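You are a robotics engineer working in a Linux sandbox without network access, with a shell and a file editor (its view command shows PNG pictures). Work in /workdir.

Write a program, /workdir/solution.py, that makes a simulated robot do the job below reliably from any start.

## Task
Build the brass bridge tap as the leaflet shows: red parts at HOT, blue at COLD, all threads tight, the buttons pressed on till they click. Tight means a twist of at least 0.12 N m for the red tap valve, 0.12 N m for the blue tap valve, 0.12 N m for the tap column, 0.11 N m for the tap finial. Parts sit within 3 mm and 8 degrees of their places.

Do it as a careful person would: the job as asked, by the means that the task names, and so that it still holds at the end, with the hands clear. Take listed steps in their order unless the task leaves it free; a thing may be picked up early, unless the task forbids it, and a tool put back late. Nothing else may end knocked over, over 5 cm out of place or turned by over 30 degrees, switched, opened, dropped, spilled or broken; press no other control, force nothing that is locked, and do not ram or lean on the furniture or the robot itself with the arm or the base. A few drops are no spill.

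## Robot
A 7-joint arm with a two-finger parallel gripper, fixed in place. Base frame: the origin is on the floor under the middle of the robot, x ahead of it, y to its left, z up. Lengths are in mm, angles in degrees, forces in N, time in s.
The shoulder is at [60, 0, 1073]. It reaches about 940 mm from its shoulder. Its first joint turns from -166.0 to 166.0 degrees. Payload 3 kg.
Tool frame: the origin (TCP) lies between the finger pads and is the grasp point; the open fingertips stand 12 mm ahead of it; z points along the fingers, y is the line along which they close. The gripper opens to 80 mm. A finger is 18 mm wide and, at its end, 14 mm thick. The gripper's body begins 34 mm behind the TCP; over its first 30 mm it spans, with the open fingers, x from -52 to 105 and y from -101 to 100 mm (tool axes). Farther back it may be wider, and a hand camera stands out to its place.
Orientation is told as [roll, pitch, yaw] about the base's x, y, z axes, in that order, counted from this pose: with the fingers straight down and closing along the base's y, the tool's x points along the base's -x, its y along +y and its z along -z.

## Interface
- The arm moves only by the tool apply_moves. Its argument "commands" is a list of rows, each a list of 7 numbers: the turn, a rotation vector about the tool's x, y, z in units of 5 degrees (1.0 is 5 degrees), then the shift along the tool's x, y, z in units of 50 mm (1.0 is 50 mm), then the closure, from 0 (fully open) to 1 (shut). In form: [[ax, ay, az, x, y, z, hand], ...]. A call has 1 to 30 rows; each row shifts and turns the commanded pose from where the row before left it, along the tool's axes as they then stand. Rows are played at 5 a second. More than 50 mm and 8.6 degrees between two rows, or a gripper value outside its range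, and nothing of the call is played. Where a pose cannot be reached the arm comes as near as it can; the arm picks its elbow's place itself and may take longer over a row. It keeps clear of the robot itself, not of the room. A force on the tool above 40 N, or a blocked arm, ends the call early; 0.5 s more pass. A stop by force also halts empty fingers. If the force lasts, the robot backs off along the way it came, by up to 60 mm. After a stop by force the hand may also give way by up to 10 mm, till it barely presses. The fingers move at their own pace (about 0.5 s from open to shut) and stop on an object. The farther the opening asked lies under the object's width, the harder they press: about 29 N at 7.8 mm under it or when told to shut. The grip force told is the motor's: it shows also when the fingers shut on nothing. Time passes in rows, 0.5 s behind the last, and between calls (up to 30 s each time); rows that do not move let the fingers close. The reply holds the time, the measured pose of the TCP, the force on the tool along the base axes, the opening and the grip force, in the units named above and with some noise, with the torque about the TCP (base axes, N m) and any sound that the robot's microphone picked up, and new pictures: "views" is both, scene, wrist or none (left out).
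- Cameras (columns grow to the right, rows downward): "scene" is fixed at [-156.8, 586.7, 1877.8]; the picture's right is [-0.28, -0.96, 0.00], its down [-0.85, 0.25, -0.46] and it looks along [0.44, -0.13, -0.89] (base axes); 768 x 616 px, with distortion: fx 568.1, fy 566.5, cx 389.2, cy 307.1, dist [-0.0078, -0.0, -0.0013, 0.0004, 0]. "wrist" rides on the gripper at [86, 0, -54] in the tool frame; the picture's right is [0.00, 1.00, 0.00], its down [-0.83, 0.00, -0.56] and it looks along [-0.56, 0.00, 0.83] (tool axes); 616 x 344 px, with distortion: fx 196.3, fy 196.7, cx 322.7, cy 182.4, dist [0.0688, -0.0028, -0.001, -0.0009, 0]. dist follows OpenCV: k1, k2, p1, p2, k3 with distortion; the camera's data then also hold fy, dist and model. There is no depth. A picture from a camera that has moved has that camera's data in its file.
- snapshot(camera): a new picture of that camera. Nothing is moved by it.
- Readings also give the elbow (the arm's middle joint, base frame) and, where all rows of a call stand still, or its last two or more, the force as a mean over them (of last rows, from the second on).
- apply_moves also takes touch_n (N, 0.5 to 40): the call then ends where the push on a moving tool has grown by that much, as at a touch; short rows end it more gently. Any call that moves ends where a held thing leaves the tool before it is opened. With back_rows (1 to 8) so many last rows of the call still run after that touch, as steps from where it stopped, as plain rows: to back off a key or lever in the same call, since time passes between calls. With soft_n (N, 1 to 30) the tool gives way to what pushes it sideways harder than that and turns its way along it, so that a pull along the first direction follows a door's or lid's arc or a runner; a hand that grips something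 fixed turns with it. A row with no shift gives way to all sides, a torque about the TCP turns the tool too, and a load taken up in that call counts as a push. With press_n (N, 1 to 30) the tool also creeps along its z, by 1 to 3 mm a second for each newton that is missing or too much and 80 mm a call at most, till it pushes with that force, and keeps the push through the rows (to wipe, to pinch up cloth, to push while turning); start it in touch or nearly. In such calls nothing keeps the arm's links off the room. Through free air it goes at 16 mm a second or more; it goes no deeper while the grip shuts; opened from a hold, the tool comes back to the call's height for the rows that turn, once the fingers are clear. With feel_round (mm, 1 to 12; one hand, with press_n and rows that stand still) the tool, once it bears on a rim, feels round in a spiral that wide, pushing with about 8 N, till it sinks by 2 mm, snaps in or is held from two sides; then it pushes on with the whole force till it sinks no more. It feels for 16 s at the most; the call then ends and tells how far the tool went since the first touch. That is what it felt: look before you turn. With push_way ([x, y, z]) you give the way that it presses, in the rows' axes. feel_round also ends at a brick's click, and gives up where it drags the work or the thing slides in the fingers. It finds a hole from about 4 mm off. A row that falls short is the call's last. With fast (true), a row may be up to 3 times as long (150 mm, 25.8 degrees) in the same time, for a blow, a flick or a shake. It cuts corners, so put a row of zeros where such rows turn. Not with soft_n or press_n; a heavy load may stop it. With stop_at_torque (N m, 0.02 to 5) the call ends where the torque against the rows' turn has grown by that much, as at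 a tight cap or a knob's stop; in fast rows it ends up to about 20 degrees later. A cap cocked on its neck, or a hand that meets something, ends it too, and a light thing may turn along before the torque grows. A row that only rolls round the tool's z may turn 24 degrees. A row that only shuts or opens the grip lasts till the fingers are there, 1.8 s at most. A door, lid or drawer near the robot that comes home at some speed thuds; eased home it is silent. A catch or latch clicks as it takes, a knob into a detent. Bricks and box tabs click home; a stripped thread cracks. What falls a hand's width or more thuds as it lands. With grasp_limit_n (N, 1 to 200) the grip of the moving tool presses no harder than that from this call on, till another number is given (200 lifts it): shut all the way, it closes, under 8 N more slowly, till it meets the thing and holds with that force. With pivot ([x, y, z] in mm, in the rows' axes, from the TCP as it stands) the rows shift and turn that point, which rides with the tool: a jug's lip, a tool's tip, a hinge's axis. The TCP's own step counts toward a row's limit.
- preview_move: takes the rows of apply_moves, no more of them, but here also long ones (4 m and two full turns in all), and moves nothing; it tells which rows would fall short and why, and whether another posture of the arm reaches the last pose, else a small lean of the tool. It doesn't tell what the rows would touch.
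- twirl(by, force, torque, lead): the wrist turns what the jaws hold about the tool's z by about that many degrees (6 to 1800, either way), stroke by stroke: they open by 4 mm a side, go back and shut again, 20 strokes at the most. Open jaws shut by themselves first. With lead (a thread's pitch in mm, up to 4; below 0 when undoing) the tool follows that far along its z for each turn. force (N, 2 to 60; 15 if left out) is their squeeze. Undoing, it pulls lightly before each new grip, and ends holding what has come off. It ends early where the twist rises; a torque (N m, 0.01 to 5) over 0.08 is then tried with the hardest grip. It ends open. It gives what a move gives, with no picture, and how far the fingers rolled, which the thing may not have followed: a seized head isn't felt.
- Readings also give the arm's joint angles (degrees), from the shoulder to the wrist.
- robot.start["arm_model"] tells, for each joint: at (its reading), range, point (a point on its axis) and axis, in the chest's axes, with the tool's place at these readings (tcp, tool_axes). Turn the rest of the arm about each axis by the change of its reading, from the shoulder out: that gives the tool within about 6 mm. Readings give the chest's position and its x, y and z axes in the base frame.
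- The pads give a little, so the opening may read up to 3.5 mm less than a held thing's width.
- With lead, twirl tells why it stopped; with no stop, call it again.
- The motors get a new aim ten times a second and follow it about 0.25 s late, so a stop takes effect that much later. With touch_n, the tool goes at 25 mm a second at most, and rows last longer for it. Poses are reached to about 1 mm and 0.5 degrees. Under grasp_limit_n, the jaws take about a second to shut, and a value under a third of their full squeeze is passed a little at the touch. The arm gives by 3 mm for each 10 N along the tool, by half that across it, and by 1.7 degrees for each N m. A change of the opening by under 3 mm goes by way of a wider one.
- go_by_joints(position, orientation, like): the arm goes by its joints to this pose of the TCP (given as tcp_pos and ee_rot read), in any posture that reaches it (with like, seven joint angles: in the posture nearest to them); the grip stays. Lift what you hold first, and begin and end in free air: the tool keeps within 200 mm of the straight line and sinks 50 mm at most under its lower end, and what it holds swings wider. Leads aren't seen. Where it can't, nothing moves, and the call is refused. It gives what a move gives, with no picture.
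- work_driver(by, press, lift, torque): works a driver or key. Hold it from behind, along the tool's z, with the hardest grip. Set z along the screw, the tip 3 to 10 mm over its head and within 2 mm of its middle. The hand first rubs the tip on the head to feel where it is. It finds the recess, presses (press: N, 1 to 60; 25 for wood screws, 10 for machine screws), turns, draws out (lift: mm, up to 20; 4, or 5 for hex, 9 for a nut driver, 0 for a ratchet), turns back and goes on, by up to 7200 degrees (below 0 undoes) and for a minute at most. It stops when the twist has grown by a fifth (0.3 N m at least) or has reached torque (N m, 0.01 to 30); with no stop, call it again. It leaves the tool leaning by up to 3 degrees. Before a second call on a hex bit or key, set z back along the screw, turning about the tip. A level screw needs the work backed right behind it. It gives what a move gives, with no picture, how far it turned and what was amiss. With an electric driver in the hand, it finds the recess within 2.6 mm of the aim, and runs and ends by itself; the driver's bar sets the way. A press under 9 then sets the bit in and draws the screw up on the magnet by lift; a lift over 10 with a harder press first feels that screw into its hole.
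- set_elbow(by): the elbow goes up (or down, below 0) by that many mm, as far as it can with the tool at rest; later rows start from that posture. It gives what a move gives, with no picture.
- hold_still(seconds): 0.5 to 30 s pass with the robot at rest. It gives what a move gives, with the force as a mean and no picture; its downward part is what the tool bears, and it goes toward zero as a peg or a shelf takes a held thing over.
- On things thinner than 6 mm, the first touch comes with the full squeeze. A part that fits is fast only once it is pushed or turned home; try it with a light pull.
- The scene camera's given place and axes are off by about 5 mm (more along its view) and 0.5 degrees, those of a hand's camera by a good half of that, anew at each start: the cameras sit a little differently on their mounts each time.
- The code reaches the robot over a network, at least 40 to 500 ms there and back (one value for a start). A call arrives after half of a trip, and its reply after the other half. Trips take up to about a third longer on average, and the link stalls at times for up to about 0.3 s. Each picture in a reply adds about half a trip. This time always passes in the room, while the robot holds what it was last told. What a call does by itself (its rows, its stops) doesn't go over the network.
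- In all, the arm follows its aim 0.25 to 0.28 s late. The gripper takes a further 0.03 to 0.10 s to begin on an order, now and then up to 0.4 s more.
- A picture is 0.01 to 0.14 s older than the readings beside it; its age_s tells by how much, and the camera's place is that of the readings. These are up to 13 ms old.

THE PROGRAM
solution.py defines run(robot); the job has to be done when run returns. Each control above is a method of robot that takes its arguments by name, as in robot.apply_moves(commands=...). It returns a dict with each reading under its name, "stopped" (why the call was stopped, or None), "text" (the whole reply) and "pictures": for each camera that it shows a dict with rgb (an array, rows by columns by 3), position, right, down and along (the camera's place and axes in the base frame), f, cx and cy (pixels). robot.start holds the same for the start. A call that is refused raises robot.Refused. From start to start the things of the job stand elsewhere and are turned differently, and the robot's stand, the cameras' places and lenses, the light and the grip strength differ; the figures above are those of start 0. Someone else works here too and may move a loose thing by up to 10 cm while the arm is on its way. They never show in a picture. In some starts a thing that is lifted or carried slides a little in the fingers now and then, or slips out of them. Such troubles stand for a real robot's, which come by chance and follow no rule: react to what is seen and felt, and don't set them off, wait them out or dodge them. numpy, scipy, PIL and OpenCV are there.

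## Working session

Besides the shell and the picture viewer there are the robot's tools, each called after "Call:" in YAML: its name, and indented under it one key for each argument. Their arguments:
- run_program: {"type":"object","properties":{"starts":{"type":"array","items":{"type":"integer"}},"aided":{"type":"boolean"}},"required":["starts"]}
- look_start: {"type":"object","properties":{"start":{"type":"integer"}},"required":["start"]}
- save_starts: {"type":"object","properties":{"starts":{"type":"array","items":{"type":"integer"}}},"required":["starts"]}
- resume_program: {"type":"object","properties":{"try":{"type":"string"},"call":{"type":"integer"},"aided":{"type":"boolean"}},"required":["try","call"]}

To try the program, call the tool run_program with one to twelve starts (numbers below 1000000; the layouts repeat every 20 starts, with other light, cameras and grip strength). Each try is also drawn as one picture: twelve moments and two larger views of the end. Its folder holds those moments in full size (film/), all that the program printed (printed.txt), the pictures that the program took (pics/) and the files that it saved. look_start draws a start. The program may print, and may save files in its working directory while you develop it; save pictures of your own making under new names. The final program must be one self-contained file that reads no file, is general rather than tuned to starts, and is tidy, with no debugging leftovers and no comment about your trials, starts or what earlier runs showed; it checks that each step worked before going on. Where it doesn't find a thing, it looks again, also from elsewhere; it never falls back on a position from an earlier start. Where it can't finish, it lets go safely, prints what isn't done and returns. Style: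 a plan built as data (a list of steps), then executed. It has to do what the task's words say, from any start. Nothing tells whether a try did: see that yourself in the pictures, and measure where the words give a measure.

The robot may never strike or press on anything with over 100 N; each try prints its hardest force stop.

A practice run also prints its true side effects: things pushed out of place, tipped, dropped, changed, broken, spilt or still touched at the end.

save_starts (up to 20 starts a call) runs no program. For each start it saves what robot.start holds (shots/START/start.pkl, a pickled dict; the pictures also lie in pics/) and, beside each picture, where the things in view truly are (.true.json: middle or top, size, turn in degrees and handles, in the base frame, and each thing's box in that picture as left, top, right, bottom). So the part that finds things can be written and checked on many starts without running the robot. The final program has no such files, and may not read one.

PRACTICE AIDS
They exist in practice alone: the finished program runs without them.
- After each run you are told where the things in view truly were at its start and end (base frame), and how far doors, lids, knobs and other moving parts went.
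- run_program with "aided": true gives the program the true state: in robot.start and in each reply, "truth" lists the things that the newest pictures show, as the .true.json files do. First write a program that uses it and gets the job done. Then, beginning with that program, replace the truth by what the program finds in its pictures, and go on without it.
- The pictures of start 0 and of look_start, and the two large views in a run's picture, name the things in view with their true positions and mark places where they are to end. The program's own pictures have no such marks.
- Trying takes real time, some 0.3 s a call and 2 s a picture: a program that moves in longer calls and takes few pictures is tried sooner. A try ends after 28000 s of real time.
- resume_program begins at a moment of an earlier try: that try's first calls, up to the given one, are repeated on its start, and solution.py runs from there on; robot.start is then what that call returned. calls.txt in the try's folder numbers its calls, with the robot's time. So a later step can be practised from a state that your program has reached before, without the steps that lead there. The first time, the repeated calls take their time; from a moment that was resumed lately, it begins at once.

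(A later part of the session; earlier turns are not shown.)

```bash
cd /workdir && cat src/f_world.py src/g_arm.py
```

```text
# ---------------------------------------------------------------- what is on the table

class World:
    """The tap as far as it is built, the scenery round it, and the parts that lie loose."""

    def __init__(self, body):
        self.body = body
        self.tap = [body]
        self.scenery = []
        self.loose = []
        self.bare_spots = np.empty((0, 3))
        self.usual_match = 0.0

    @property
    def floor(self):
        return self.body.pose.p[2]

    @property
    def things(self):
        return self.tap + self.scenery + self.loose

    def one(self, kind):
        return next(thing for thing in self.things if thing.kind is kind)

    def move_tap(self, pose):
        before = self.body.pose.inverse()
        for thing in self.tap[1:]:
            thing.pose = pose @ (before @ thing.pose)
        self.body.pose = pose

    def support(self, points, inset=0.0):
        """Heights of the level surfaces under points, not counting a rim of this width."""
        sizes = {BODY: BASE_SIZE, BOARD: BOARD_SIZE, BLOCK: BLOCK_SIZE}
        heights = np.zeros(np.shape(points)[:-1])
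        for thing in [self.body, *self.scenery]:
            if thing.kind in sizes:
                length, width, height = sizes[thing.kind]
                x, y, _ = thing.pose.to_local(points).T
                heights = np.maximum(heights, height * (outside(x, y, length, width) < -inset))
        return self.floor + heights

    def standing_spout(self, pose):
        """A spout's pose with its hub set on what is under it, and the ways in which it can then move."""
        pose = Pose((*pose.p[:2], self.support(pose.p) + 1.8), rot_z(pose.yaw) @ turn(vec(0, 1, 0), pose.tilt))
        hinge = pose.R[:, 1]
        nodding = np.r_[np.radians(np.cross(hinge, pose.R @ SPOUT.shape.centre)), hinge]
        return pose, np.column_stack([SLIDE_AND_SPIN, nodding])

    def can_rest(self, thing):
        """Whether a part can stay as it is: on something, in nothing, and with its middle borne."""
        points = thing.surface[::2]
        if (points[:, 2] - self.support(points, 2.5)).min() < -2.5:
            return False
        touching = points[:, 2] < self.support(points, -1.5) + 1.8
        for other in self.things:
            if other.kind not in (BOARD, BLOCK) and other.near(thing.centre, thing.shape.radius):
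                touching |= cKDTree(other.surface).query(points, distance_upper_bound=3)[0] < 3
        ways = circle(12).T
        return touching.any() and ((points[touching] - thing.centre)[:, :2] @ ways).max(0).min() > -1.5

    def missing(self):
        """The kinds of which some part is neither fitted nor known to lie somewhere."""
        return [kind for kind in PARTS if sum(thing.kind is kind for thing in self.things) < kind.count]

    def explain(self, views, things):
        for view in views:
            view.forget()
            for thing in things:
                view.explain(thing, 7 if thing.kind is LEAFLET else 2.5)

    def find_scenery(self, views, robot_place):
        self.explain(views, self.tap)
        pose = spot_leaflet(views, Grid(self.body.pose.p, 520, 4.0), self.floor, robot_place)[1]
        self.scenery = [Thing(LEAFLET, pose)]
        fit_edges(self.scenery, views, SLIDE_AND_SPIN, (6, 4, 3, 2), self.tap)
        self.explain(views, self.tap + self.scenery)
        for kind, size in ((BOARD, BOARD_SIZE), (BLOCK, BLOCK_SIZE)):
            board = Thing(kind, spot_board(views, Grid(self.body.pose.p, 650, 3.0), self.floor, size)[1])
            fit_edges([board], views, SLIDE_AND_SPIN, (4, 3, 2), self.things)
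            self.scenery.append(board)

    def find_peg(self, views):
        """The peg is at one of two corners of its board: under the spout, or else where it shows."""
        pegs = [Thing(PEG, self.one(BOARD).pose @ Pose(PEG_PLACE * (side, side, 1))) for side in (-1, 1)]

        def likelihood(peg):
            covered = any(part.kind is SPOUT and np.linalg.norm(part.pose.p - peg.pose.p) < 15 for part in self.loose)
            return 1.0 if covered else fit_edges([peg], Witnesses(views, peg.centre).views, SLIDE, (2, 1.5, 1.5))
        self.scenery.append(max(pegs, key=likelihood))

    def find_bare_spots(self, views):
        """Places that show plain wood, well within the spread of the things and off the block's holes."""
        grid = Grid(self.body.pose.p, 650, 5.0)
        layers, _ = grid.mosaic(views, self.floor, lambda view: view.evidence[[WOOD]] / 100)
        rows, columns = np.nonzero(ndimage.minimum_filter(layers[0], 3)[::3, ::3] > 0.2)
        spots = np.insert(grid.place(3 * rows, 3 * columns), 2, self.floor, axis=1)
        certain = [thing for thing in self.things if thing.kind not in (SEAT, SEAL)]
        sides = ConvexHull(np.vstack([thing.pose.to_world(thing.shape.hull)[:, :2] for thing in certain])).equations
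        x, y, _ = self.one(BLOCK).pose.to_local(spots).T
        off_holes = (np.abs(x) < 12) | (outside(x, y, *BLOCK_SIZE[:2]) > 0)
        spots = spots[off_holes & ((spots[:, :2] @ sides[:, :2].T + sides[:, 2]).max(1) < -30)]
        self.bare_spots = np.column_stack([spots[:, :2], self.support(spots)])

    def find_parts(self, views, place, reach):
        """Replaces what is believed of the loose parts round a place by what the views show."""
        def in_review(point):
            return np.linalg.norm((point - place)[:2]) < reach and sum(view.shows(point) for view in views) > 1
        doubted = [thing for thing in self.loose if in_review(thing.centre)]
        self.loose = [thing for thing in self.loose if thing not in doubted]
        self.explain(views, self.things)
        candidates = [(thing, Witnesses(views, thing.centre)) for thing in doubted]
        wanted = [kind for kind in PARTS if sum(thing.kind is kind for thing in self.tap) < kind.count]
        for strength, colour, witnesses in spot_colours(views, place, reach + 80, self.floor):
            if strength > (0.38 if colour == BRASS else 0.2):
                candidates += [(Thing(kind, witnesses.climb(kind.shape, pose, self.floor)[1]), witnesses)
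                               for kind in wanted if colour in kind.colours
                               for score, pose in guesses(kind, witnesses, self.floor, 2) if score > 0]
        self.accept(candidates, views)

    def accept(self, candidates, views):
        """Takes up the best (thing, witnesses) candidates in turn; kinds that vie for a place go by their edges."""
        def merit(thing, witnesses):
            return witnesses.weight(thing) * (1.0 if thing.kind in missing else 0.8)
        while candidates:
            missing = self.missing()
            merits = np.array([merit(*candidate) for candidate in candidates])
            if merits.max() < 12:
                break
            place = candidates[merits.argmax()][0].centre
            rivals = {candidates[i][0].kind: candidates[i] for i in np.argsort(merits)
                      if merits[i] > 0.65 * merits.max() and np.linalg.norm(candidates[i][0].centre - place) < 20}
            candidates = [candidate for candidate in candidates if candidate not in rivals.values()]
            clear = []
            for thing, witnesses in rivals.values():
                if witnesses.agreement(thing) > (0.2 if thing.kind in missing else 0.5):
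                    thing.clarity = self.settle(thing, views)
                    if thing.clarity > 0.115 if thing.kind in missing else thing.clarity > 0.15 and self.can_rest(thing):
                        clear.append((thing, witnesses))
            if clear:
                self.loose.append(max(clear, key=lambda rival: merit(*rival) * np.sqrt(rival[0].clarity))[0])
                for view in views:
                    view.explain(self.loose[-1], 2.5)

    def oddities(self, views, place, reach):
        """Places on the known table where some colour stands out that no known thing accounts for."""
        self.explain(views, self.things)
        table, places = cKDTree(self.bare_spots), []
        for _, _, witnesses in sorted(spot_colours(views, place, reach, self.floor), key=lambda seed: -seed[0]):
            if table.query(witnesses.place)[0] < 100 and not any(within(25, witnesses.place, places)):
                places.append(witnesses.place)
        return places

    def settle(self, thing, views):
        """Chooses among the ways in which a part may stand or lie there; tells how clearly it shows."""
        kind, floor = thing.kind, self.floor
        witnesses = Witnesses(views, thing.pose.at(kind.anchor))
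        options = [(witnesses.climb(kind.shape, pose, floor, spread=0.8)[1], FREE)
                   for pose in [thing.pose] + [pose for _, pose in guesses(kind, witnesses, floor, 3)]]
        options.append((thing.pose, FREE))
        if kind is SPOUT:
            lying = [Thing(kind, pose).rested(spout_flank(pose), self.support(pose.p)) for pose, _ in options
                     if abs(pose.tilt - 96) < 30]
            options += [self.standing_spout(pose) for pose, _ in options if pose.tilt < 30]
            options += [(spout.pose, SLIDE_AND_SPIN) for spout in lying]
        else:
            freedoms = SLIDE_AND_SPIN if kind.period else SLIDE
            supports = set(self.support(thing.centre + 5 * vec((1, 1, 0), (1, -1, 0), (-1, 1, 0), (-1, -1, 0))))
            for support, flip in itertools.product(supports, (0,) if kind.flips or kind.topples else (0, 180)):
                R = rot_z(thing.pose.yaw) @ turn(vec(1, 0, 0), flip)
                standing = Pose((*thing.centre[:2], support + kind.shape.high[2] * (flip > 0)), R)
                options.append((witnesses.climb(kind.shape, standing, floor, freedoms=freedoms)[1], freedoms))
        near = [other for other in self.things if other.near(thing.centre, 150)]
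        choices, merits = witnesses.rate(kind, options, near)
        for i, (choice, (_, freedoms)) in enumerate(zip(choices, options)):
            if kind.flips and choice.pose.tilt > 90:
                choice.pose = choice.pose.turned(turn(choice.pose.R[:, 0], 180), choice.centre)
            if freedoms is not FREE:
                merits[i] += 0.25 if kind in BUTTONS else 0.12
            elif kind is not SPOUT and not self.can_rest(choice):
                merits[i] -= 0.4 if choice.pose.tilt < 65 else 0.15
        thing.pose = choices[merits.argmax()].pose
        return witnesses.clarity(thing, near)

    def tap_agreement(self, views):
        """How well the bridge's brass shows where it is believed to be, and its area in view."""
        pose = self.body.pose
        net, whole = Witnesses(views, self.body.centre, spread=80).areas(BRIDGE, [pose.p], [pose.R])
        return net[0] / max(whole[0], 1), whole[0]

    def track_tap(self, views, others=()):
        """Fits the tap anew from where it was believed to be; tells whether it is there."""
        before = self.body.pose
        witnesses = Witnesses(views, self.body.centre, spread=80)
        for climb in (False, True):
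            body = Thing(BODY, witnesses.climb(BRIDGE, before, -np.inf, 1.5, 9, SLIDE_AND_SPIN)[1] if climb else before)
            self.move_tap(body.pose)
            match = fit_edges([body], views, SLIDE_AND_SPIN, (4, 3, 3, 2, 2, 1.5, 1.5), [*self.tap[1:], *others])
            self.move_tap(body.pose)
            if match > 0.45 * self.usual_match and self.tap_agreement(views)[0] > 0.42:
                return True
        self.move_tap(before)
        return False
# ---------------------------------------------------------------- the arm

DOWNWARD = np.diag([-1.0, 1.0, -1.0])
OPEN_WIDE = 80.0
STRETCHED_ELBOW = 28.0
CAMERA_PLACE = vec(86, 0, -54)


def tool_axes(yaw, lean=0.0):
    """Fingers down, turned by yaw; a positive lean swings them away from the camera's side."""
    return rot_z(yaw) @ turn(vec(0, 1, 0), -lean) @ DOWNWARD


class Kinematics:
    """The arm's joints as robot.start describes them, for judging poses before going there."""

    def __init__(self, start):
        model = start["arm_model"]
        chest = Pose(start["chest position"], np.array(start["chest axes"]).T)
        self.rest = np.array(model["at"], float)
        self.limits = np.array(model["range"], float)
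        self.points = chest.to_world(model["point"])
        self.axes = unit(np.array(model["axis"]) @ chest.R.T)
        self.tool = chest @ Pose(model["tcp"], np.array(model["tool_axes"]).T)
        self.shoulder = self.points[0]

    def bearing(self, point):
        return heading(point - self.shoulder)

    def distance(self, point):
        return np.linalg.norm((point - self.shoulder)[..., :2], axis=-1)

    def facing(self, point, twist, outward=0.0, lean=0.0):
        """Tool axes over a point: twisted from the outward direction, and tipped to point outward."""
        bearing = self.bearing(point)
        return turn(np.cross(level(bearing), UP), outward) @ tool_axes(bearing + twist, lean)

    def leans_and_twists(self, poses):
        """Splits tool poses into leans (rotation vectors) and the wrist's twists from outward."""
        axes = np.array([pose.R for pose in poses])
        leans = unit(np.cross(-UP, axes[:, :, 2])) * np.radians(angle_between(axes[:, :, 2], -UP))[:, None]
        yaws = heading(-Rotation.from_rotvec(-leans).apply(axes[:, :, 0]))
        return leans, wrap(yaws - self.bearing(np.array([pose.p for pose in poses])) - 45) + 45

    def between(self, a, b, shares):
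        """Poses on the straight way from a to b, with the wrist kept off its end stop."""
        (lean_a, lean_b), (twist_a, twist_b) = self.leans_and_twists([a, b])
        shares = np.asarray(shares, float)[:, None]
        yaws = self.bearing(a.p) + twist_a + shares * (wrap(self.bearing(b.p) - self.bearing(a.p)) + twist_b - twist_a)
        axes = Rotation.from_rotvec(lean_a + (lean_b - lean_a) * shares).as_matrix() @ turns(yaws * UP) @ DOWNWARD
        return [Pose(p, R) for p, R in zip(a.p + (b.p - a.p) * shares, axes)]

    def span(self, a, b):
        """Length in mm and turn in degrees of the way from a to b."""
        poses = self.between(a, b, np.linspace(0, 1, 5))
        return np.linalg.norm(b.p - a.p), sum(p.angle_to(q) for p, q in zip(poses[:-1], poses[1:]))

    def forward(self, joints):
        R = np.tile(np.eye(3), (len(joints), 1, 1))
        shift = np.zeros((len(joints), 3))
        points, axes = [], []
        for point, axis, angles in zip(self.points, self.axes, (joints - self.rest).T):
            points.append(R @ point + shift)
            axes.append(R @ axis)
            R = R @ Rotation.from_rotvec(angles[:, None] * axis, degrees=True).as_matrix()
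            shift = points[-1] - R @ point
        return R @ self.tool.p + shift, R @ self.tool.R, np.stack(points, 1), np.stack(axes, 1)

    def solve(self, poses):
        """With the elbow up: the tightest joint's spare travel in degrees, and the joints' angles."""
        want_p, want_R = np.array([p.p for p in poses]), np.array([p.R for p in poses])
        joints = np.tile(vec(0, 15, 0, 95, 0, 70, 0), (len(poses), 1))
        joints[:, 0], joints[:, 6] = self.bearing(want_p), -self.leans_and_twists(poses)[1]
        moving = [0, 1, 3, 4, 5, 6]
        for _ in range(22):
            p, R, points, axes = self.forward(joints)
            twist = Rotation.from_matrix(want_R @ R.transpose(0, 2, 1)).as_rotvec()
            error = np.hstack([want_p - p, twist * 300])
            jacobian = np.dstack([np.cross(axes, p[:, None] - points), axes * 300])[:, moving]
            normal = jacobian @ jacobian.transpose(0, 2, 1) + 100 * np.eye(6)
            step = np.degrees(np.linalg.solve(normal, jacobian @ error[..., None]))[..., 0]
            joints[:, moving] += step / np.maximum(np.abs(step).max(1, keepdims=True) / 20, 1)
            joints[:, 3] = np.maximum(joints[:, 3], STRETCHED_ELBOW)
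        spare = np.minimum(joints - self.limits[:, 0], self.limits[:, 1] - joints)
        spare[:, 3] = np.minimum(spare[:, 3], joints[:, 3] - STRETCHED_ELBOW)
        spare[:, 5] = np.minimum(spare[:, 5], joints[:, 5])
        return np.where(np.linalg.norm(error, axis=1) < 2, spare.min(1), -1.0), joints

    def forearm(self, joints):
        """Points on the underside of the forearm, which bulges to one side at the wrist."""
        _, _, points, axes = self.forward(joints)
        elbow, wrist = points[:, 3], points[:, 5]
        bulge = np.linspace(wrist + 82 * axes[:, 5], wrist + 220 * unit(elbow - wrist), 6, axis=1)
        spine = np.hstack([np.linspace(elbow, wrist, 9, axis=1), bulge])
        return (spine[:, :, None] + 55 * spread_directions(40)[18:]).reshape(len(joints), -1, 3)


class Setback(Exception):
    """Something did not work out, and is worth another try."""


class Impasse(Exception):
    """The job cannot be taken any further."""


class Arm:
    """Moves the tool along poses, and keeps the newest readings and the sounds heard."""

    def __init__(self, robot):
        self.robot = robot
        self.kinematics = Kinematics(robot.start)
        self.camera = Camera()
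        self.heard = set()
        self._take(robot.start)
        self.width = OPEN_WIDE

    def _take(self, reply):
        self.reply = reply
        turned = Rotation.from_euler("xyz", reply["ee_rot"], degrees=True).as_matrix()
        self.pose = Pose(reply["tcp_pos"], turned @ DOWNWARD)
        self.opening = reply["gripper_width"]
        self.stopped = reply["stopped"] or ""
        for line in reply["text"].splitlines():
            if line.startswith("heard:"):
                self.heard.update(line.replace(",", " ").split()[1:])

    def call(self, name, **arguments):
        try:
            self._take(getattr(self.robot, name)(**arguments))
        except self.robot.Refused as refusal:
            raise Setback(f"{name} was refused: {refusal}") from refusal

    def play(self, poses, rest=0, **options):
        """Sends one row a pose and then resting rows; tells whether all of them were played."""
        closure = float(np.clip(1 - self.width / OPEN_WIDE, 0, 1))
        rows = []
        for before, after in zip([self.pose, *poses], poses):
            step = before.inverse() @ after
            spin = Rotation.from_matrix(step.R).as_rotvec(degrees=True)
            rows.append(np.round([*spin / 5, *step.p / 50, closure], 6).tolist())
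        rows += [[0.0] * 6 + [closure]] * rest
        for first in range(0, len(rows), 30):
            self.call("apply_moves", commands=rows[first:first + 30], **options)
            if self.stopped or "out of reach" in self.reply["text"]:
                return False
        return True

    def go(self, *waypoints, pace=42.0, rest=0, **options):
        """Goes through the waypoints at pace mm a row at most, easing out of and into rest."""
        path = [self.pose, *waypoints]
        legs = [self.kinematics.span(a, b) for a, b in zip(path[:-1], path[1:])]
        marks = np.cumsum([0] + [max(length / pace, angle / 7.0, 1e-6) for length, angle in legs])
        eased = marks[-1] > 1.5
        strides = np.ones(int(np.ceil(marks[-1] + eased)))
        strides[[0, -1]] = 0.5
        stations = np.interp(np.cumsum(strides) / strides.sum() * marks[-1], marks, np.arange(len(path)))
        legs = np.minimum(stations.astype(int), len(waypoints) - 1)
        poses = [self.kinematics.between(path[leg], path[leg + 1], [station - leg])[0]
                 for leg, station in zip(legs, stations)]
        return self.play(poses, rest, **options)

    @property
    def wound_up(self):
        """Whether the upper arm has rolled far from the elbow-up posture that the planning counts on."""
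        return abs(self.reply["joint angles"][2]) > 45

    def go_by_joints(self, goal):
        angles = Rotation.from_matrix(goal.R @ DOWNWARD.T).as_euler("xyz", degrees=True)
        self.call("go_by_joints", position=goal.p.tolist(), orientation=angles.tolist(),
                  like=self.kinematics.solve([goal])[1][0].tolist())

    def settle(self, goal, within=0.55, tries=3):
        """Corrects what the joints' friction has left of a move."""
        for _ in range(tries):
            if np.linalg.norm((goal.p - self.pose.p) * (1, 1, 0.4)) < within and self.pose.angle_to(goal) < 0.5:
                return
            self.go(goal, pace=5, rest=1)

    def grip(self, width, **options):
        self.width = width
        self.play([], rest=2, **options)

    def look(self):
        return View(self.robot.snapshot(camera="wrist")["pictures"]["wrist"], self.camera, self.pose, self.opening)

    def overview(self):
        return View(self.robot.snapshot(camera="scene")["pictures"]["scene"], Camera())
```

```bash
cd /workdir && cat src/h_plan.py
```

```text
# ---------------------------------------------------------------- keeping clear

FINGERTIP = 12.3


def box_points(xs, ys, zs, spacing):
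    """Points on the faces of a box that is given by its range along each axis."""
    ticks = [np.linspace(low, high, int(np.ceil((high - low) / spacing)) + 1) for low, high in (xs, ys, zs)]
    points = np.array(list(itertools.product(*ticks)))
    return points[np.any((points == points.min(0)) | (points == points.max(0)), axis=1)]


def finger_points(inner, outer):
    """The room that the fingers take while their gap changes between two widths."""
    points = box_points((0, 4), (0, 6), (0, 8), 1) * (4.75, 1 / 6, -5.8) + (-9.5, 0, FINGERTIP)
    thickness = np.clip(10 - 0.55 * points[:, 2], 14.5, 28)
    points[:, 1] = inner / 2 + points[:, 1] * ((outer - inner) / 2 + thickness)
    return np.vstack([points, points * (1, -1, 1)])


HAND_POINTS = np.vstack([box_points((-31, 31), (-101, 101), (-108, -34), 13),
                         box_points((-53, -31), (-26, 26), (-104, -42), 13),
                         box_points((31, 70), (-18, 18), (-110, -72), 13),
                         box_points((70, 105), (-18, 18), (-95, -48), 13),
                         box_points((-50, 50), (-50, 50), (-240, -108), 25)])
HAND_REACH = 108.0


def hand_points(inner, outer):
    return np.vstack([HAND_POINTS, finger_points(inner, outer)])


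class Relief:
    """The heights of things as seen from above, each widened by a margin on demand."""

    def __init__(self, things, floor, middle):
        self.grid = Grid(middle, 720, 1.5)
        self.heights = np.full((self.grid.count, self.grid.count), floor, np.float32)
        for thing in things:
            points = thing.surface.astype(np.float32)
            np.maximum.at(self.heights, self.grid.index(points), points[:, 2])
        self.widened = {}

    def widen(self, margin):
        if margin not in self.widened:
            size = 2 * round(margin / self.grid.cell) + 1
            brush = cv2.getStructuringElement(cv2.MORPH_ELLIPSE if 3 < size < 20 else cv2.MORPH_RECT, (size, size))
            self.widened[margin] = cv2.dilate(self.heights, brush)
        return self.widened[margin]

    def under(self, points, margin):
        return self.widen(margin)[self.grid.index(points)]

    def room(self, points, height=None):
        """Level distances from points to the nearest thing over a height, or else to any step."""
        closed = self.widen(3)
        plain = self.widen(4.5) - closed < 2 if height is None else closed <= height
        distances = cv2.distanceTransform(plain.astype(np.uint8), cv2.DIST_L2, 5)
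        return distances[self.grid.index(points)] * self.grid.cell + 3

    def gaps(self, point_sets, margin):
        """For each set of points, its least height over the relief."""
        return (point_sets[..., 2] - self.under(point_sets, margin)).min(1)

    def clearance(self, poses, points, margin):
        """For each pose, the least height over the relief of some points that ride with it."""
        points = points.astype(np.float32)
        gaps = [np.zeros(0)]
        for first in range(0, len(poses), 200):
            batch = poses[first:first + 200]
            placed = (points @ np.array([pose.R.T for pose in batch], np.float32)
                      + np.array([pose.p for pose in batch], np.float32)[:, None])
            gaps.append(self.gaps(placed, margin))
        return np.concatenate(gaps)


# ---------------------------------------------------------------- planning

NOT_UPRIGHT = 30.0


@dataclass
class Grasp:
    """The tool's pose in a part's frame, the grip held, and the opening to come down with.

    A grasp that cannot lift its part has a slide: how far to draw it along the table.
    """
    tool: Pose
    grip: Grip
    opening: float
    cost: float = 0.0
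    slide: np.ndarray = None


def cheapest_first(options, costs):
    return [options[i] for i in np.argsort(costs, kind="stable")]


def with_lift(pose):
    return [pose, pose.moved(50 * UP)]


def grip_axes(grip, pitches):
    """Tool axes in the part's frame for closing on a grip; at pitch 0 they point down its axis."""
    frame = swing(UP, grip.end - grip.start)
    leaning = [tool_axes(-90, pitch) for pitch in pitches]
    return [spun @ R for spun in (frame @ rot_z(angle) for angle in grip.flats or range(0, 360, 15)) for R in leaning]


def fitting_tools(thing, either_way=False):
    """Tool poses in a part's frame by which it can be fitted.

    One way round, the camera sees the hub of a standing spout. A spout that lies flat is gripped aslant.
    """
    kind, grip, flank = thing.kind, thing.kind.grips[0], spout_flank(thing.pose)
    if kind is not SPOUT:
        return [Pose(kind.held_at, R) for R in grip_axes(grip, [0])]
    if angle_between(thing.pose.R[2], flank) > 1:
        return [Pose(kind.held_at, tool_axes(yaw)) for yaw in (0, 180)[:1 + either_way]]
    side, along = np.round(flank), unit(grip.end - grip.start)
    across = np.column_stack([-along, np.cross(side, along), -side])
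    return [Pose(grip.middle + 5 * side, across @ turn(vec(0, 1, 0), 32))]


def fits_in_hand(points, width, opening):
    """Whether a part, given in the tool's frame, stays off the palm and lets the pads close."""
    x, y, z = points.T
    on_palm = (z < -31.5) & (x > -56) & (x < 34) | (z < -45)
    in_the_way = (np.abs(x) < 8) & (z < FINGERTIP) & (np.abs(y) > width / 2 + 2) & (np.abs(y) < opening / 2 + 30)
    return not (on_palm | in_the_way).any()


def ways_down(kind, held, width, margin):
    """The ways to set down a part that has this pose in the tool's frame, the best first.

    Each has a cost, the tool's direction that then points down, and the TCP's height over the table,
    which the fingers keep off by the margin.
    """
    top = held.R @ kind.rest[2]
    if kind.flips and top[2] > 0:
        top = -top
    angles = np.radians(np.arange(-80, 81, 4))
    downs = np.vstack([-top, np.stack([np.sin(angles), 0 * angles, np.cos(angles)], axis=1)])
    corners = vec((31, 101, -34), (-53, 26, -42), (105, 18, -48), (-31, 101, -34), (-50, 50, -108))
    tips = vec((9.5, width / 2 + 21, FINGERTIP), (-9.5, width / 2 + 21, FINGERTIP))
    sideways = np.column_stack([downs[:, 0], np.abs(downs[:, 1]), downs[:, 2]])
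    hand = np.maximum((sideways @ corners.T).max(1) + 4.5, (sideways @ tips.T).max(1)) + margin
    part = (downs @ held.to_world(kind.shape.hull).T).max(1)
    drop, tilt = np.maximum(hand - part, 0), angle_between(-downs, top)
    upright = tilt < kind.steady
    fall = part - downs @ held.to_world(kind.shape.centre)
    costs = (np.where(upright, 12 * (tilt / kind.steady) ** 2, NOT_UPRIGHT + (fall if kind.topples else tilt) / 3)
             + np.where(drop < np.where(upright, kind.steady / 6 + 1, 6), 1.5 * drop, 500)
             + (angle_between(downs, UP) / 35) ** 2)
    return cheapest_first(list(zip(costs, downs, np.maximum(hand, part))), costs)


class Planner:
    """Finds tool poses that the arm can reach and that keep it clear of what is on the table."""

    def __init__(self, kinematics, world):
        self.kinematics, self.world = kinematics, world
        self.failed = []
        self.used_spots = defaultdict(list)

    def relief(self, without=(), extra=()):
        things = [thing for thing in self.world.things if thing not in without] + list(extra)
        return Relief(things, self.world.floor, self.world.body.pose.p)

    def reachable(self, poses, relief, spare=5):
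        """Which poses the arm reaches with degrees to spare and its forearm clear, save those that keep failing."""
        travel, joints = self.kinematics.solve(poses)
        failures = [sum(np.linalg.norm(pose.p - other.p) < 50 and pose.angle_to(other) < 25 for other in self.failed)
                    for pose in poses]
        return (travel > spare) & (relief.gaps(self.kinematics.forearm(joints), 20) > 10) & np.less(failures, 2)

    def first_reachable(self, options, poses_of, relief):
        """The first of some options all of whose poses are reachable, or None."""
        for first in range(0, len(options), 40):
            batch = options[first:first + 40]
            fine = self.reachable([pose for option in batch for pose in poses_of(option)], relief)
            fine = fine.reshape(len(batch), -1).all(1)
            if fine.any():
                return batch[fine.argmax()]
        return None

    def efforts(self, start, goals):
        """About how many seconds it takes to get from a pose to each of some others."""
        leans, twists = self.kinematics.leans_and_twists([start, *goals])
        angles = np.hypot(twists - twists[0], np.degrees(np.linalg.norm(leans - leans[0], axis=1)))
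        return np.maximum(angles[1:] / 35, [np.linalg.norm(goal.p - start.p) / 200 for goal in goals])

    def route(self, start, goal, openings, held=None):
        """Poses from straight over the start to straight over the goal that pass above everything."""
        length, angle = self.kinematics.span(start, goal)
        rows = max(length / 42, angle / 7)
        shares = np.linspace(0, 1, int(3 * rows) + 2)
        poses = self.kinematics.between(start, goal, shares)
        for pose in poses[1:-1]:
            pose.p += level(self.kinematics.bearing(pose.p)) * max(0, 310 - self.kinematics.distance(pose.p))
        points = np.vstack([hand_points(*openings)] + ([held.surface[::7]] if held else []))
        relief, forearm = self.relief(), self.kinematics.forearm(self.kinematics.solve(poses)[1])
        lift = np.maximum(16 - relief.clearance(poses, points, 13), 10 - relief.gaps(forearm, 20))
        apart = np.maximum(np.abs(shares[:, None] - shares) * rows - 0.6, 0)
        lift = np.maximum((lift - 35 * apart).max(1), 0)
        return [pose.moved(height * UP) for pose, height in zip(poses, lift)]

    def vantage(self, place, distance, near, unlike=()):
        """A handy pose from which the hand camera sees a place, and from another side than before."""
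        relief = self.relief()
        axes = [near.R] + [self.kinematics.facing(place, twist, outward)
                           for twist in range(-90, 200, 30) for outward in (0, 20, 40)]
        rays = unit(vec((-0.45, 0, 1), (-0.45, 0.55, 1), (-0.45, -0.55, 1), (-0.27, 0, 1), (-0.8, 0, 1)))
        poses, costs = [], []
        for R, ray, stretch in itertools.product(axes, rays, (1, 1.3, 1.7)):
            sight = R @ ray
            if sight[2] < -0.6:
                line = place - sight * np.arange(35, stretch * distance, 8)[:, None]
                hidden = np.any(line[:, 2] < relief.under(line, 7))
                alike = sum(max(0, 42 - angle_between(sight, place - pose.to_world(CAMERA_PLACE))) for pose in unlike)
                poses.append(Pose(place - sight * stretch * distance - R @ CAMERA_PLACE, R))
                costs.append(8 * hidden + alike / 4 + 12 * (stretch - 1))
        poses = cheapest_first(poses, costs + self.efforts(near, poses))
        return self.first_reachable(self.in_free_air(poses, relief), lambda pose: [pose], relief)

    def in_free_air(self, poses, relief):
        return list(itertools.compress(poses, relief.clearance(poses, hand_points(OPEN_WIDE, OPEN_WIDE), 13) > 18))

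    def clear_grasps(self, thing, grip, tools, relief, most_lift):
        """Grasps from tool poses in a part's frame, each raised till it touches nothing else."""
        up = thing.pose.R[2]
        tools = [tool for tool in tools if up @ tool.axis < -0.35 and abs(up @ tool.R[:, 1]) < 0.6]
        poses = [thing.pose @ tool for tool in tools]
        palm = relief.clearance(poses, HAND_POINTS, 7) - 4
        grasps = []
        for play, margin, cost in ((14, 4.5, 0), (9, 3, 3), (5, 1.5, 10)):
            opening = max(grip.width, grip.clear_width) + play
            fingers = relief.clearance(poses, finger_points(grip.width + 2 * margin, opening), margin) - 1.5
            lifts = np.maximum(-np.minimum(palm, fingers), 0)
            for i in np.flatnonzero(lifts < most_lift):
                tool = tools[i].moved(lifts[i] * up)
                covered = grip.covered(tool)
                if covered > 3 and fits_in_hand(tool.to_local(thing.shape.points[::5]), grip.width, opening):
                    grasps.append(Grasp(tool, grip, opening, cost + 1.5 * max(8 - covered, 0)))
        return grasps

    def best_grasp(self, thing, grasps, near, relief):
        efforts = self.efforts(near, [thing.pose @ grasp.tool for grasp in grasps])
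        grasps = cheapest_first(grasps, efforts + [grasp.cost for grasp in grasps])
        return self.first_reachable(grasps, lambda grasp: with_lift(thing.pose @ grasp.tool), relief)

    def fitting_grasp(self, thing, near, relief, either_way=True, places=()):
        """A grasp by which a part can be fitted; places are poses that it must then be able to take."""
        grasps = self.clear_grasps(thing, thing.kind.grips[0], fitting_tools(thing, either_way), relief, 2.0)
        if places:
            grasps = [grasp for grasp in grasps
                      if self.reachable([place @ grasp.tool for place in places], relief).all()]
        return self.best_grasp(thing, grasps, near, relief)

    def shifting_grasp(self, thing, near, relief):
        """A grasp by which a part can be set down elsewhere, as nearly upright as may be."""
        best = None
        for aside in (0, 3.5, 7):
            grasps = [best] if best else []
            for rank, grip in enumerate(thing.kind.grips):
                tools = [Pose(grip.middle - R @ vec(x, 0, depth), R)
                         for R in grip_axes(grip, range(-180, 180, 8)) for x in {-aside, aside} for depth in (1, 6)]
                for grasp in self.clear_grasps(thing, grip, tools, relief, 16):
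                    pose = thing.pose @ grasp.tool
                    grasp.cost += (ways_down(thing.kind, grasp.tool.inverse(), grip.width, 3)[0][0] + rank + aside / 3
                                   + (angle_between(pose.axis, -UP) / 35) ** 2 + 25 * pose.R[2, 1] ** 2)
                    grasps += [grasp] * int(grasp.cost < 400)
            best = self.best_grasp(thing, grasps, near, relief)
            if best and best.cost < 10:
                break
        return best

    def sliding_grasp(self, spout, near, relief):
        """A grasp on the spout's hub, with the shortest clear way to where the spout can be lifted."""
        tools = [Pose(SPOUT_HUB.middle - R[:, 2], R) for R in grip_axes(SPOUT_HUB, (-10, 0, 10))]
        grasps = sorted(self.clear_grasps(spout, SPOUT_HUB, tools, relief, 16), key=lambda grasp: grasp.cost)
        known_table, ways = cKDTree(self.world.bare_spots), []
        for direction in range(0, 360, 4):
            line = [spout.pose.moved(length * level(direction)) for length in range(0, 330, 12)]
            clear = np.cumprod(relief.clearance(line, SPOUT.shape.points[::11], 4.5) > -3).sum()
            ways += [line[:count] for count in range(3, clear + 1)]
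        for way in sorted(ways, key=len):
            ends = [Thing(SPOUT, pose) for pose in way[-2:]]
            if known_table.query(ends[1].centre)[0] < 70 and all(self.fitting_grasp(end, near, relief) for end in ends):
                for grasp in grasps:
                    tools = [pose @ grasp.tool for pose in way]
                    hand = hand_points(SPOUT_HUB.width, grasp.opening)
                    if relief.clearance(tools, hand, 4.5).min() > 1 and self.reachable(tools, relief).all():
                        return replace(grasp, slide=way[-1].p - spout.pose.p)
        return None

    def moving_grasp(self, thing, near, relief):
        """The best grasp of any sort by which to get a part away from where it is."""
        return (self.fitting_grasp(thing, near, relief) or self.shifting_grasp(thing, near, relief)
                or (self.sliding_grasp(thing, near, relief) if thing.kind is SPOUT else None))

    def free_spots(self, kind, near, relief, shunned):
        """Bare places on the table within easy reach, the handiest first, with a cost for each."""
        spots, floor = self.world.bare_spots, self.world.floor
        distances = self.kinematics.distance(spots)
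        room = relief.room(spots) * (np.abs(relief.under(spots, 3) - spots[:, 2]) < 1.5)
        costs = (np.linalg.norm(spots - near.p, axis=1) / 100 + np.maximum(np.abs(distances - 550) - 110, 0) / 8
                 + np.maximum(kind.shape.radius + 35 - room, 0) / 3
                 + np.maximum(HAND_REACH + 25 - relief.room(spots, floor + 50), 0) / 8)
        for other in self.world.loose if kind.topples else []:
            costs += np.maximum(HAND_REACH + 25 - np.linalg.norm(spots - other.centre, axis=1), 0) / 15
        for other in shunned:
            costs += np.maximum(HAND_REACH + 60 - np.linalg.norm(spots - other.centre, axis=1), 0) / 4
        for spot in self.used_spots[kind]:
            costs += 12 * (np.linalg.norm((spots - spot)[:, :2], axis=1) < 40)
        order = [i for i in np.argsort(costs) if room[i] > min(kind.shape.radius, 30) + 12][:60]
        return spots[order], costs[order]

    def next_tool(self, held, tool, upright):
        """The pose in which the hand will take up again what it sets down, counted from the tool's."""
        thing, kind = Thing(held.kind, tool @ held.pose), held.kind
        floor = thing.surface[:, 2].min()
        if upright or kind is SPOUT:
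            thing = thing.rested(kind.rest[2] if upright else spout_flank(thing.pose), floor)
            return tool.inverse() @ min((thing.pose @ grasp for grasp in fitting_tools(thing)), key=tool.angle_to)
        grasp = kind.topples and self.shifting_grasp(thing, tool, Relief([], floor, thing.centre))
        return tool.inverse() @ thing.pose @ grasp.tool if grasp else Pose()

    def putting_pose(self, held, width, near, reserved, shunned=()):
        """Where the tool sets the held part down on a free spot, away from things yet to come."""
        relief = self.relief(extra=reserved)
        spots, spot_costs = self.free_spots(held.kind, near, relief, shunned)
        for cost, down, height in ways_down(held.kind, held.pose, width, 1)[:12:2]:
            axes = turns(np.outer(range(0, 360, 20), UP)) @ swing(DOWNWARD @ down, -UP) @ DOWNWARD
            poses = [Pose(spot - (R @ held.centre) * (1, 1, 0) + height * UP, R) for spot in spots for R in axes]
            costs = np.repeat(spot_costs, len(axes)) + self.efforts(near, poses)
            under = relief.under(np.array([pose.to_world(held.surface[::9]) for pose in poses]), 7)
            fine = ((np.abs(under - np.repeat(spots[:, 2:], len(axes), axis=0)).max(1) < 1.5)
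                    & (relief.clearance(poses, HAND_POINTS, 7) > 4)
                    & (relief.clearance(poses, finger_points(width, width + 12), 4.5) > 0.5))
            again = self.next_tool(held, poses[costs.argmin()], cost < NOT_UPRIGHT)
            tools = [pose @ again for pose in poses]
            reachable = self.reachable([end for tool in tools for end in with_lift(tool)], relief, spare=15)
            costs += 40 * ((relief.clearance(tools, HAND_POINTS, 10) < 3.5) | ~reachable.reshape(-1, 2).all(1))
            poses = cheapest_first(list(itertools.compress(poses, fine)), costs[fine])
            pose = self.first_reachable(poses, with_lift, relief)
            if pose:
                self.used_spots[held.kind].append(pose.to_world(held.centre))
                return pose
        return None
```

```bash
cd /workdir && cat src/i_hand.py src/j_survey.py
```

```text
# ---------------------------------------------------------------- looking, picking and putting down

TABLE_REACH = 650.0
SWEEP_HEIGHT = 360.0
FREE_AIR = 340.0
# Arcs to look from: radius, the wrist's twist, its outward tip, and bearings from the tap's.
SWEEP = [(470, 0, -18, (-50, -25, 0, 25, 50)), (660, 175, 25, (-39, -13, 13, 39))]
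WIDER_SWEEP = [(600, 175, 30, (-52, -26, 0, 26, 52)), (430, 0, -35, (-62, -37, -12, 12, 37, 62))]


class Hand:
    """Looks, picks up and puts down, keeping the world up to date as it does."""

    def __init__(self, arm, world):
        self.arm, self.world = arm, world
        self.planner = Planner(arm.kinematics, world)
        self.held = None
        self.held_width = 0.0
        self.lost_at = None
        self.checked = []

    def go_over(self, goal, rest=0, width=None):
        """Goes to a pose over everything in the way, feeling its way down; tells whether it was in reach.

        The fingers go to a new width only once they are up.
        """
        arm = self.arm
        width = arm.width if width is None else width
        route = self.planner.route(arm.pose, goal, sorted((arm.opening, width)), self.held)
        rises, sinks = route[0].p[2] > arm.pose.p[2] + 10, route[-1].p[2] > goal.p[2] + 12
        arrived = not rises or arm.go(route[0], pace=25)
        if arrived:
            arm.width = width
            arrived = (arm.go(*route[1:-1], route[-1] if sinks else goal, rest=0 if sinks else rest)
                       and (not sinks or arm.go(goal, pace=10, rest=rest, touch_n=6)))
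        self.check()
        if not arrived:
            self.planner.failed.append(goal)
        self.check(not arm.stopped)
        return arrived

    def unwind(self):
        """Goes up into free air, and there takes up the elbow-up posture anew."""
        arm, kinematics = self.arm, self.arm.kinematics
        middle = vec(*kinematics.shoulder[:2], self.world.floor + FREE_AIR)
        near, central = (middle + 460 * level(kinematics.bearing(pose.p)) for pose in (arm.pose, self.world.body.pose))
        self.go_over(Pose(near, arm.pose.R))
        if arm.pose.p[2] > middle[2] - 25:
            arm.go_by_joints(Pose(central, kinematics.facing(central, 45)))
            self.check(not arm.stopped)

    def travel(self, goal, rest=0, width=None, within=0.0):
        """Goes to a pose, or to within some mm of it; if the arm falls short, again from a fresh posture."""
        for retry in (False, True):
            if retry:
                self.unwind()
            if self.go_over(goal, rest, width) or np.linalg.norm(self.arm.pose.p - goal.p) < within:
                return
        self.check(False)

    def check(self, arrived=True):
        if self.held and ("left the tool" in self.arm.stopped or self.arm.opening < self.held_width - 6):
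            name, self.held, self.lost_at = self.held.kind.name, None, self.arm.pose.p
            raise Setback(f"the {name} slipped out of the fingers")
        if not arrived:
            raise Setback(f"a move ended early: {self.arm.stopped or 'out of reach'}")

    def look_from(self, pose, within=15.0):
        if pose is None:
            raise Setback("there is no pose to look from")
        if self.arm.wound_up and not self.held:
            self.unwind()
        self.travel(pose, rest=1, width=None if self.held else OPEN_WIDE, within=within)
        return self.arm.look()

    def look_round(self, place, distance, near=None, before=()):
        """Two views of a place from sides that no view before had, the second one handy for a pose."""
        tools = [view.tool for view in before]
        first = self.planner.vantage(place, distance, near or self.arm.pose, tools)
        second = first and self.planner.vantage(place, distance, first, [*tools, first])
        if near and second:
            first, second = second, first
        return [self.look_from(first), self.look_from(second)]

    def sweep(self, arcs=SWEEP):
        """Pictures from high over the table, along arcs round the robot's stand."""
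        kinematics, views = self.arm.kinematics, []
        middle = vec(*kinematics.shoulder[:2], self.world.floor + SWEEP_HEIGHT)
        for radius, twist, outward, bearings in arcs:
            eyes = [middle + radius * level(kinematics.bearing(self.world.body.pose.p) + b) for b in bearings]
            axes = [kinematics.facing(eye, twist, outward) for eye in eyes]
            poses = [Pose(eye - R @ CAMERA_PLACE, R) for eye, R in zip(eyes, axes)]
            to_first, to_last = self.planner.efforts(self.arm.pose, [poses[0], poses[-1]])
            views += [self.look_from(pose, within=np.inf) for pose in poses[::1 if to_first < to_last else -1]]
        return views

    def find_tap(self):
        """Finds the tap again after it has been moved."""
        world = self.world
        for distance in (260, 340):
            views = self.look_round(world.body.pose.at(60), distance)
            if world.track_tap(views):
                return
            before = world.body.pose
            world.move_tap(face_labels(spot_body(views, Grid(before.p, 280, 4.0), world.floor)[1], views))
            if world.track_tap(views):
                return
            world.move_tap(before)
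        raise Setback("the tap body is not to be seen")

    def review(self, views, place, reach):
        """Brings the parts round a place up to date, after making sure of the tap."""
        agreement, area = self.world.tap_agreement(views)
        if area > 2000 and agreement < 0.3:
            self.find_tap()
        self.world.find_parts(views, place, reach)

    def inspect(self, thing, near=None):
        """Takes a close look at a loose part, and another if it is unclear; gives the part, or None if it is gone."""
        views = []
        for _ in range(3):
            place = thing.centre
            views += self.look_round(place, 135 + 1.3 * thing.shape.radius, near, views)
            self.review(views, place, 50 + thing.shape.radius)
            alike = [other for other in self.world.loose if other.kind is thing.kind and other.near(place, 130)]
            if not alike:
                return self.look_about(place)
            thing = min(alike, key=lambda other: np.linalg.norm(other.centre - place))
            if np.linalg.norm(thing.centre - place) > 30:
                views = []
            elif thing.clarity > 0.26 or len(views) > 2:
                break
        return thing

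    def check_oddities(self, views, place, reach):
        """While some part is missing, looks closely at what stands out in some views, new places first."""
        places = self.world.oddities(views, place, reach) if self.world.missing() else []
        for spot in sorted(places, key=lambda spot: sum(within(25, spot, self.checked)))[:5]:
            self.checked.append(spot)
            if self.world.missing():
                with suppress(Setback):
                    self.review(self.look_round(spot, 155), spot, 50)

    def scour(self, views, place, reach):
        self.review(views, place, reach)
        self.check_oddities(views, place, reach)

    def look_about(self, place):
        """Looks over the table round a place where a part was lost."""
        place, self.lost_at = vec(*place[:2], self.world.floor + 10), None
        self.scour(self.look_round(place, 270), place, 170)

    def search(self, kind):
        """The loose parts of a kind, after a search all over the table if none is known."""
        for arcs in [SWEEP, WIDER_SWEEP] * 2 + [None]:
            found = [thing for thing in self.world.loose if thing.kind is kind]
            if found:
                return found
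            if arcs:
                self.scour(self.sweep(arcs), self.world.body.pose.p, TABLE_REACH)
        raise Impasse(f"no {kind.name} is to be seen")

    def measure_held(self, view):
        """Corrects the held part's pose by a picture: it may have slid down, and a long one swung.

        The pads fix its place across them, so what the fit finds there is the camera's error.
        """
        part, hinge = Thing(self.held.kind, view.tool @ self.held.pose), view.tool.R[:, 1]
        down = unit(hinge * hinge[2] - UP)
        ways = np.array([np.r_[hinge, 0, 0, 0], np.r_[down, 0, 0, 0],
                         np.r_[np.radians(np.cross(hinge, part.centre - view.tool.at(4))), hinge],
                         np.r_[np.cross(hinge, down), 0, 0, 0]])
        ways = ways[:2 + (part.shape.radius > 28) + (part.kind is SPOUT)]
        ranges = [(-0.6, 0, 0.6), range(-5, 10), np.linspace(-12, 12, 21), range(-3, 4)]
        steps = np.array(list(itertools.product(*ranges[:len(ways)])))
        motions, centre = steps @ ways, part.centre
        poses = [part.pose.turned(R, centre).moved(shift) for R, shift in zip(turns(motions[:, 3:]), motions[:, :3])]
        scores = edge_shares(part, view, poses) - 0.004 * np.abs(steps).sum(1)
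        options = [(pose, ways.T) for pose in [part.pose, *cheapest_first(poses, -scores)[:5]]]
        things, merits = Witnesses([view], centre).rate(part.kind, options, by_colour=part.kind is not SPOUT)
        merits[0] += 0.04
        best = things[merits.argmax()]
        self.held.pose = view.tool.inverse() @ best.pose.moved(hinge * dot(hinge, centre - best.centre))

    def close_on(self, thing, grasp):
        """Comes down on a part and grips it."""
        arm, pose = self.arm, thing.pose @ grasp.tool
        way_in = unit(pose.axis - UP)
        self.travel(pose.moved(-way_in * 30), width=grasp.opening)
        if arm.go(pose.moved(-way_in * 8), pace=8, touch_n=4) and arm.go(pose, pace=4, touch_n=4):
            arm.settle(pose, within=0.8, tries=1)
        arrived = np.linalg.norm(arm.pose.p - pose.p) < 3
        planned = grasp.tool.inverse()
        held = planned.moved(((arm.pose.inverse() @ thing.pose).p - planned.p) * (1, 0, 1))
        if arrived:
            arm.grip(0)
        if not (arrived and -grasp.grip.slack < arm.opening - grasp.grip.width < 3.5):
            trouble = f"closed to {arm.opening:.0f} mm on" if arrived else "met something on the way to"
            self.planner.failed.append(pose)
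            self.lost_at = thing.centre
            arm.grip(grasp.opening)
            raise Setback(f"the fingers {trouble} the {thing.kind.name}")
        self.held, self.held_width = Thing(thing.kind, held), arm.opening

    def pick(self, thing, grasp):
        self.close_on(thing, grasp)
        self.world.loose.remove(thing)
        self.check(self.arm.go(self.arm.pose.moved(45 * UP), pace=12))

    def slide(self, thing, grasp):
        """Draws a part along the table."""
        arm = self.arm
        self.close_on(thing, grasp)
        arm.go(arm.pose.moved(grasp.slide), pace=5, touch_n=8)
        thing.pose = arm.pose @ self.held.pose
        self.let_go()

    def let_go(self, play=11.0):
        """Opens the fingers and draws them off."""
        arm = self.arm
        self.held = None
        arm.grip(min(arm.opening + play, OPEN_WIDE))
        arm.go(arm.pose.moved(unit(UP - arm.pose.axis) * 28), pace=10)

    def put_down(self, reserved, shunned=()):
        """Sets the held part on a free spot, as nearly upright as it can be."""
        arm = self.arm
        self.measure_held(arm.look())
        pose = self.planner.putting_pose(self.held, self.held_width, arm.pose, reserved, shunned)
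        if pose is None:
            raise Setback(f"there is no free spot for the {self.held.kind.name}")
        self.travel(pose.moved(18 * UP))
        arm.go(pose.moved(-1.5 * UP), pace=2.5, touch_n=2.5)
        self.check()
        self.world.loose.append(Thing(self.held.kind, arm.pose @ self.held.pose))
        self.let_go()
# ---------------------------------------------------------------- the first look round

USUAL_TABLE_HEIGHT = 900.0


def spot_tap(arm):
    """The body's rough place from the fixed camera, with the arm drawn aside if it hides it."""
    kinematics = arm.kinematics
    grid = Grid(kinematics.shoulder, 900, 5.0)
    sightings = []
    for bearing in (0, 45, -45):
        sightings.append(spot_body([arm.overview()], grid, USUAL_TABLE_HEIGHT))
        if sightings[-1][0] > 0.22:
            break
        aside = kinematics.shoulder + 330 * level(bearing) + 200 * UP
        arm.go(Pose(aside, kinematics.facing(aside, 0)))
    return Thing(BODY, max(sightings, key=lambda sighting: sighting[0])[1])


def locate_tap(world, views):
    """The body's pose to a few mm, from the sweep's pictures."""
    body = world.body
    grid = Grid(body.pose.p, 300, 4.0)
    sightings = [spot_body(views, grid, world.floor + rise) for rise in range(-60, 61, 20)]
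    pose = face_labels(max(sightings, key=lambda sighting: sighting[0])[1], views)
    body.pose = Witnesses(views, pose.at(60), most=7).climb(BODY.shape, pose, -np.inf, 1.6, 9, UPRIGHT)[1]
    fit_edges([body], views, SLIDE_AND_SPIN, (5, 4, 3, 3))


def feel_height(hand):
    """Sets the body's height by touching the middle post with the shut fingers."""
    arm, body = hand.arm, hand.world.body
    poses = [Pose(body.pose.at(RIM_HEIGHT + FINGERTIP + 28), tool_axes(body.pose.yaw + side)) for side in (-90, 90)]
    poses = cheapest_first(poses, hand.planner.efforts(arm.pose, poses))
    above = hand.planner.first_reachable(poses, lambda pose: [pose], hand.planner.relief()) or poses[0]
    hand.travel(above, width=0.0)
    if arm.go(above.moved(-45 * UP), pace=3, touch_n=3):
        raise Setback("the tap body was not under the fingers")
    arm.play([], rest=6, press_n=3)
    body.pose = Pose((*body.pose.p[:2], arm.pose.p[2] - FINGERTIP - RIM_HEIGHT), body.pose.R)
    arm.go(above, pace=15)


def circle_tap(hand):
    """Close pictures of the body from four sides."""
    kinematics, planner = hand.arm.kinematics, hand.planner
    place, relief = hand.world.body.pose.at(RIM_HEIGHT), planner.relief()
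    poses = []
    for twist in (170, 90, 0, -80):
        axes = [kinematics.facing(place, twist, outward) for outward in (0, 10, 20, 30)]
        options = [Pose(place - R @ (CAMERA_PLACE + distance * unit(vec(-0.4, 0, 0.9))), R)
                   for distance in (195, 230, 270) for R in axes]
        options = [pose for pose in planner.in_free_air(options, relief) if pose.p[2] > place[2] + 75]
        poses.append(planner.first_reachable(options, lambda pose: [pose], relief))
    return [hand.look_from(pose, within=np.inf) for pose in poses if pose]


def calibrate(world, camera, far_views, near_views):
    """Fits the body and the camera's mount together; tells how well they then match the pictures."""
    fit_edges([world.body], far_views, SLIDE_AND_SPIN, (5, 4, 3, 3))
    fit_edges([world.body], far_views, SLIDE_AND_SPIN, (4, 3, 3), camera=camera)
    reaches = [6, 5, 4, 4] + [3] * 6 + [2] * 6 + [1.5] * 4
    return fit_edges([world.body], far_views + near_views, SLIDE_AND_SPIN, reaches, camera=camera)


def survey(arm):
    """Finds the tap, trues up the hand camera on it and maps the table; gives the hand for that world."""
    arm.camera = Camera()
    world = World(spot_tap(arm))
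    hand = Hand(arm, world)
    arm.go(arm.pose.moved(max(world.floor + 285 - arm.pose.p[2], 0) * UP))
    views = hand.sweep()
    arm.camera.wood = wood_colour(views)
    locate_tap(world, views)
    world.find_scenery(views, arm.kinematics.shoulder)
    close_views = circle_tap(hand)
    fit_edges([world.body], close_views, SLIDE_AND_SPIN, (6, 4, 3))
    feel_height(hand)
    for view in views:
        view.forget()
    world.usual_match = calibrate(world, arm.camera, views, close_views)
    if world.usual_match < 0.2:
        raise Setback("the pictures of the tap body do not agree")
    views += close_views
    world.find_scenery(views, arm.kinematics.shoulder)
    world.find_parts(views, world.body.pose.p, TABLE_REACH)
    world.find_peg(views)
    world.find_bare_spots(views)
    hand.check_oddities(views, world.body.pose.p, TABLE_REACH)
    return hand


def first_look(arm):
    """Surveys the table, again if that goes wrong; gives the hand for the job, or None."""
    for _ in range(3):
        try:
            return survey(arm)
        except Setback as setback:
            print(f"first look: {setback}")
            arm.go(arm.pose.moved(max(USUAL_TABLE_HEIGHT + 300 - arm.pose.p[2], 0) * UP), pace=20)
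    return None
```

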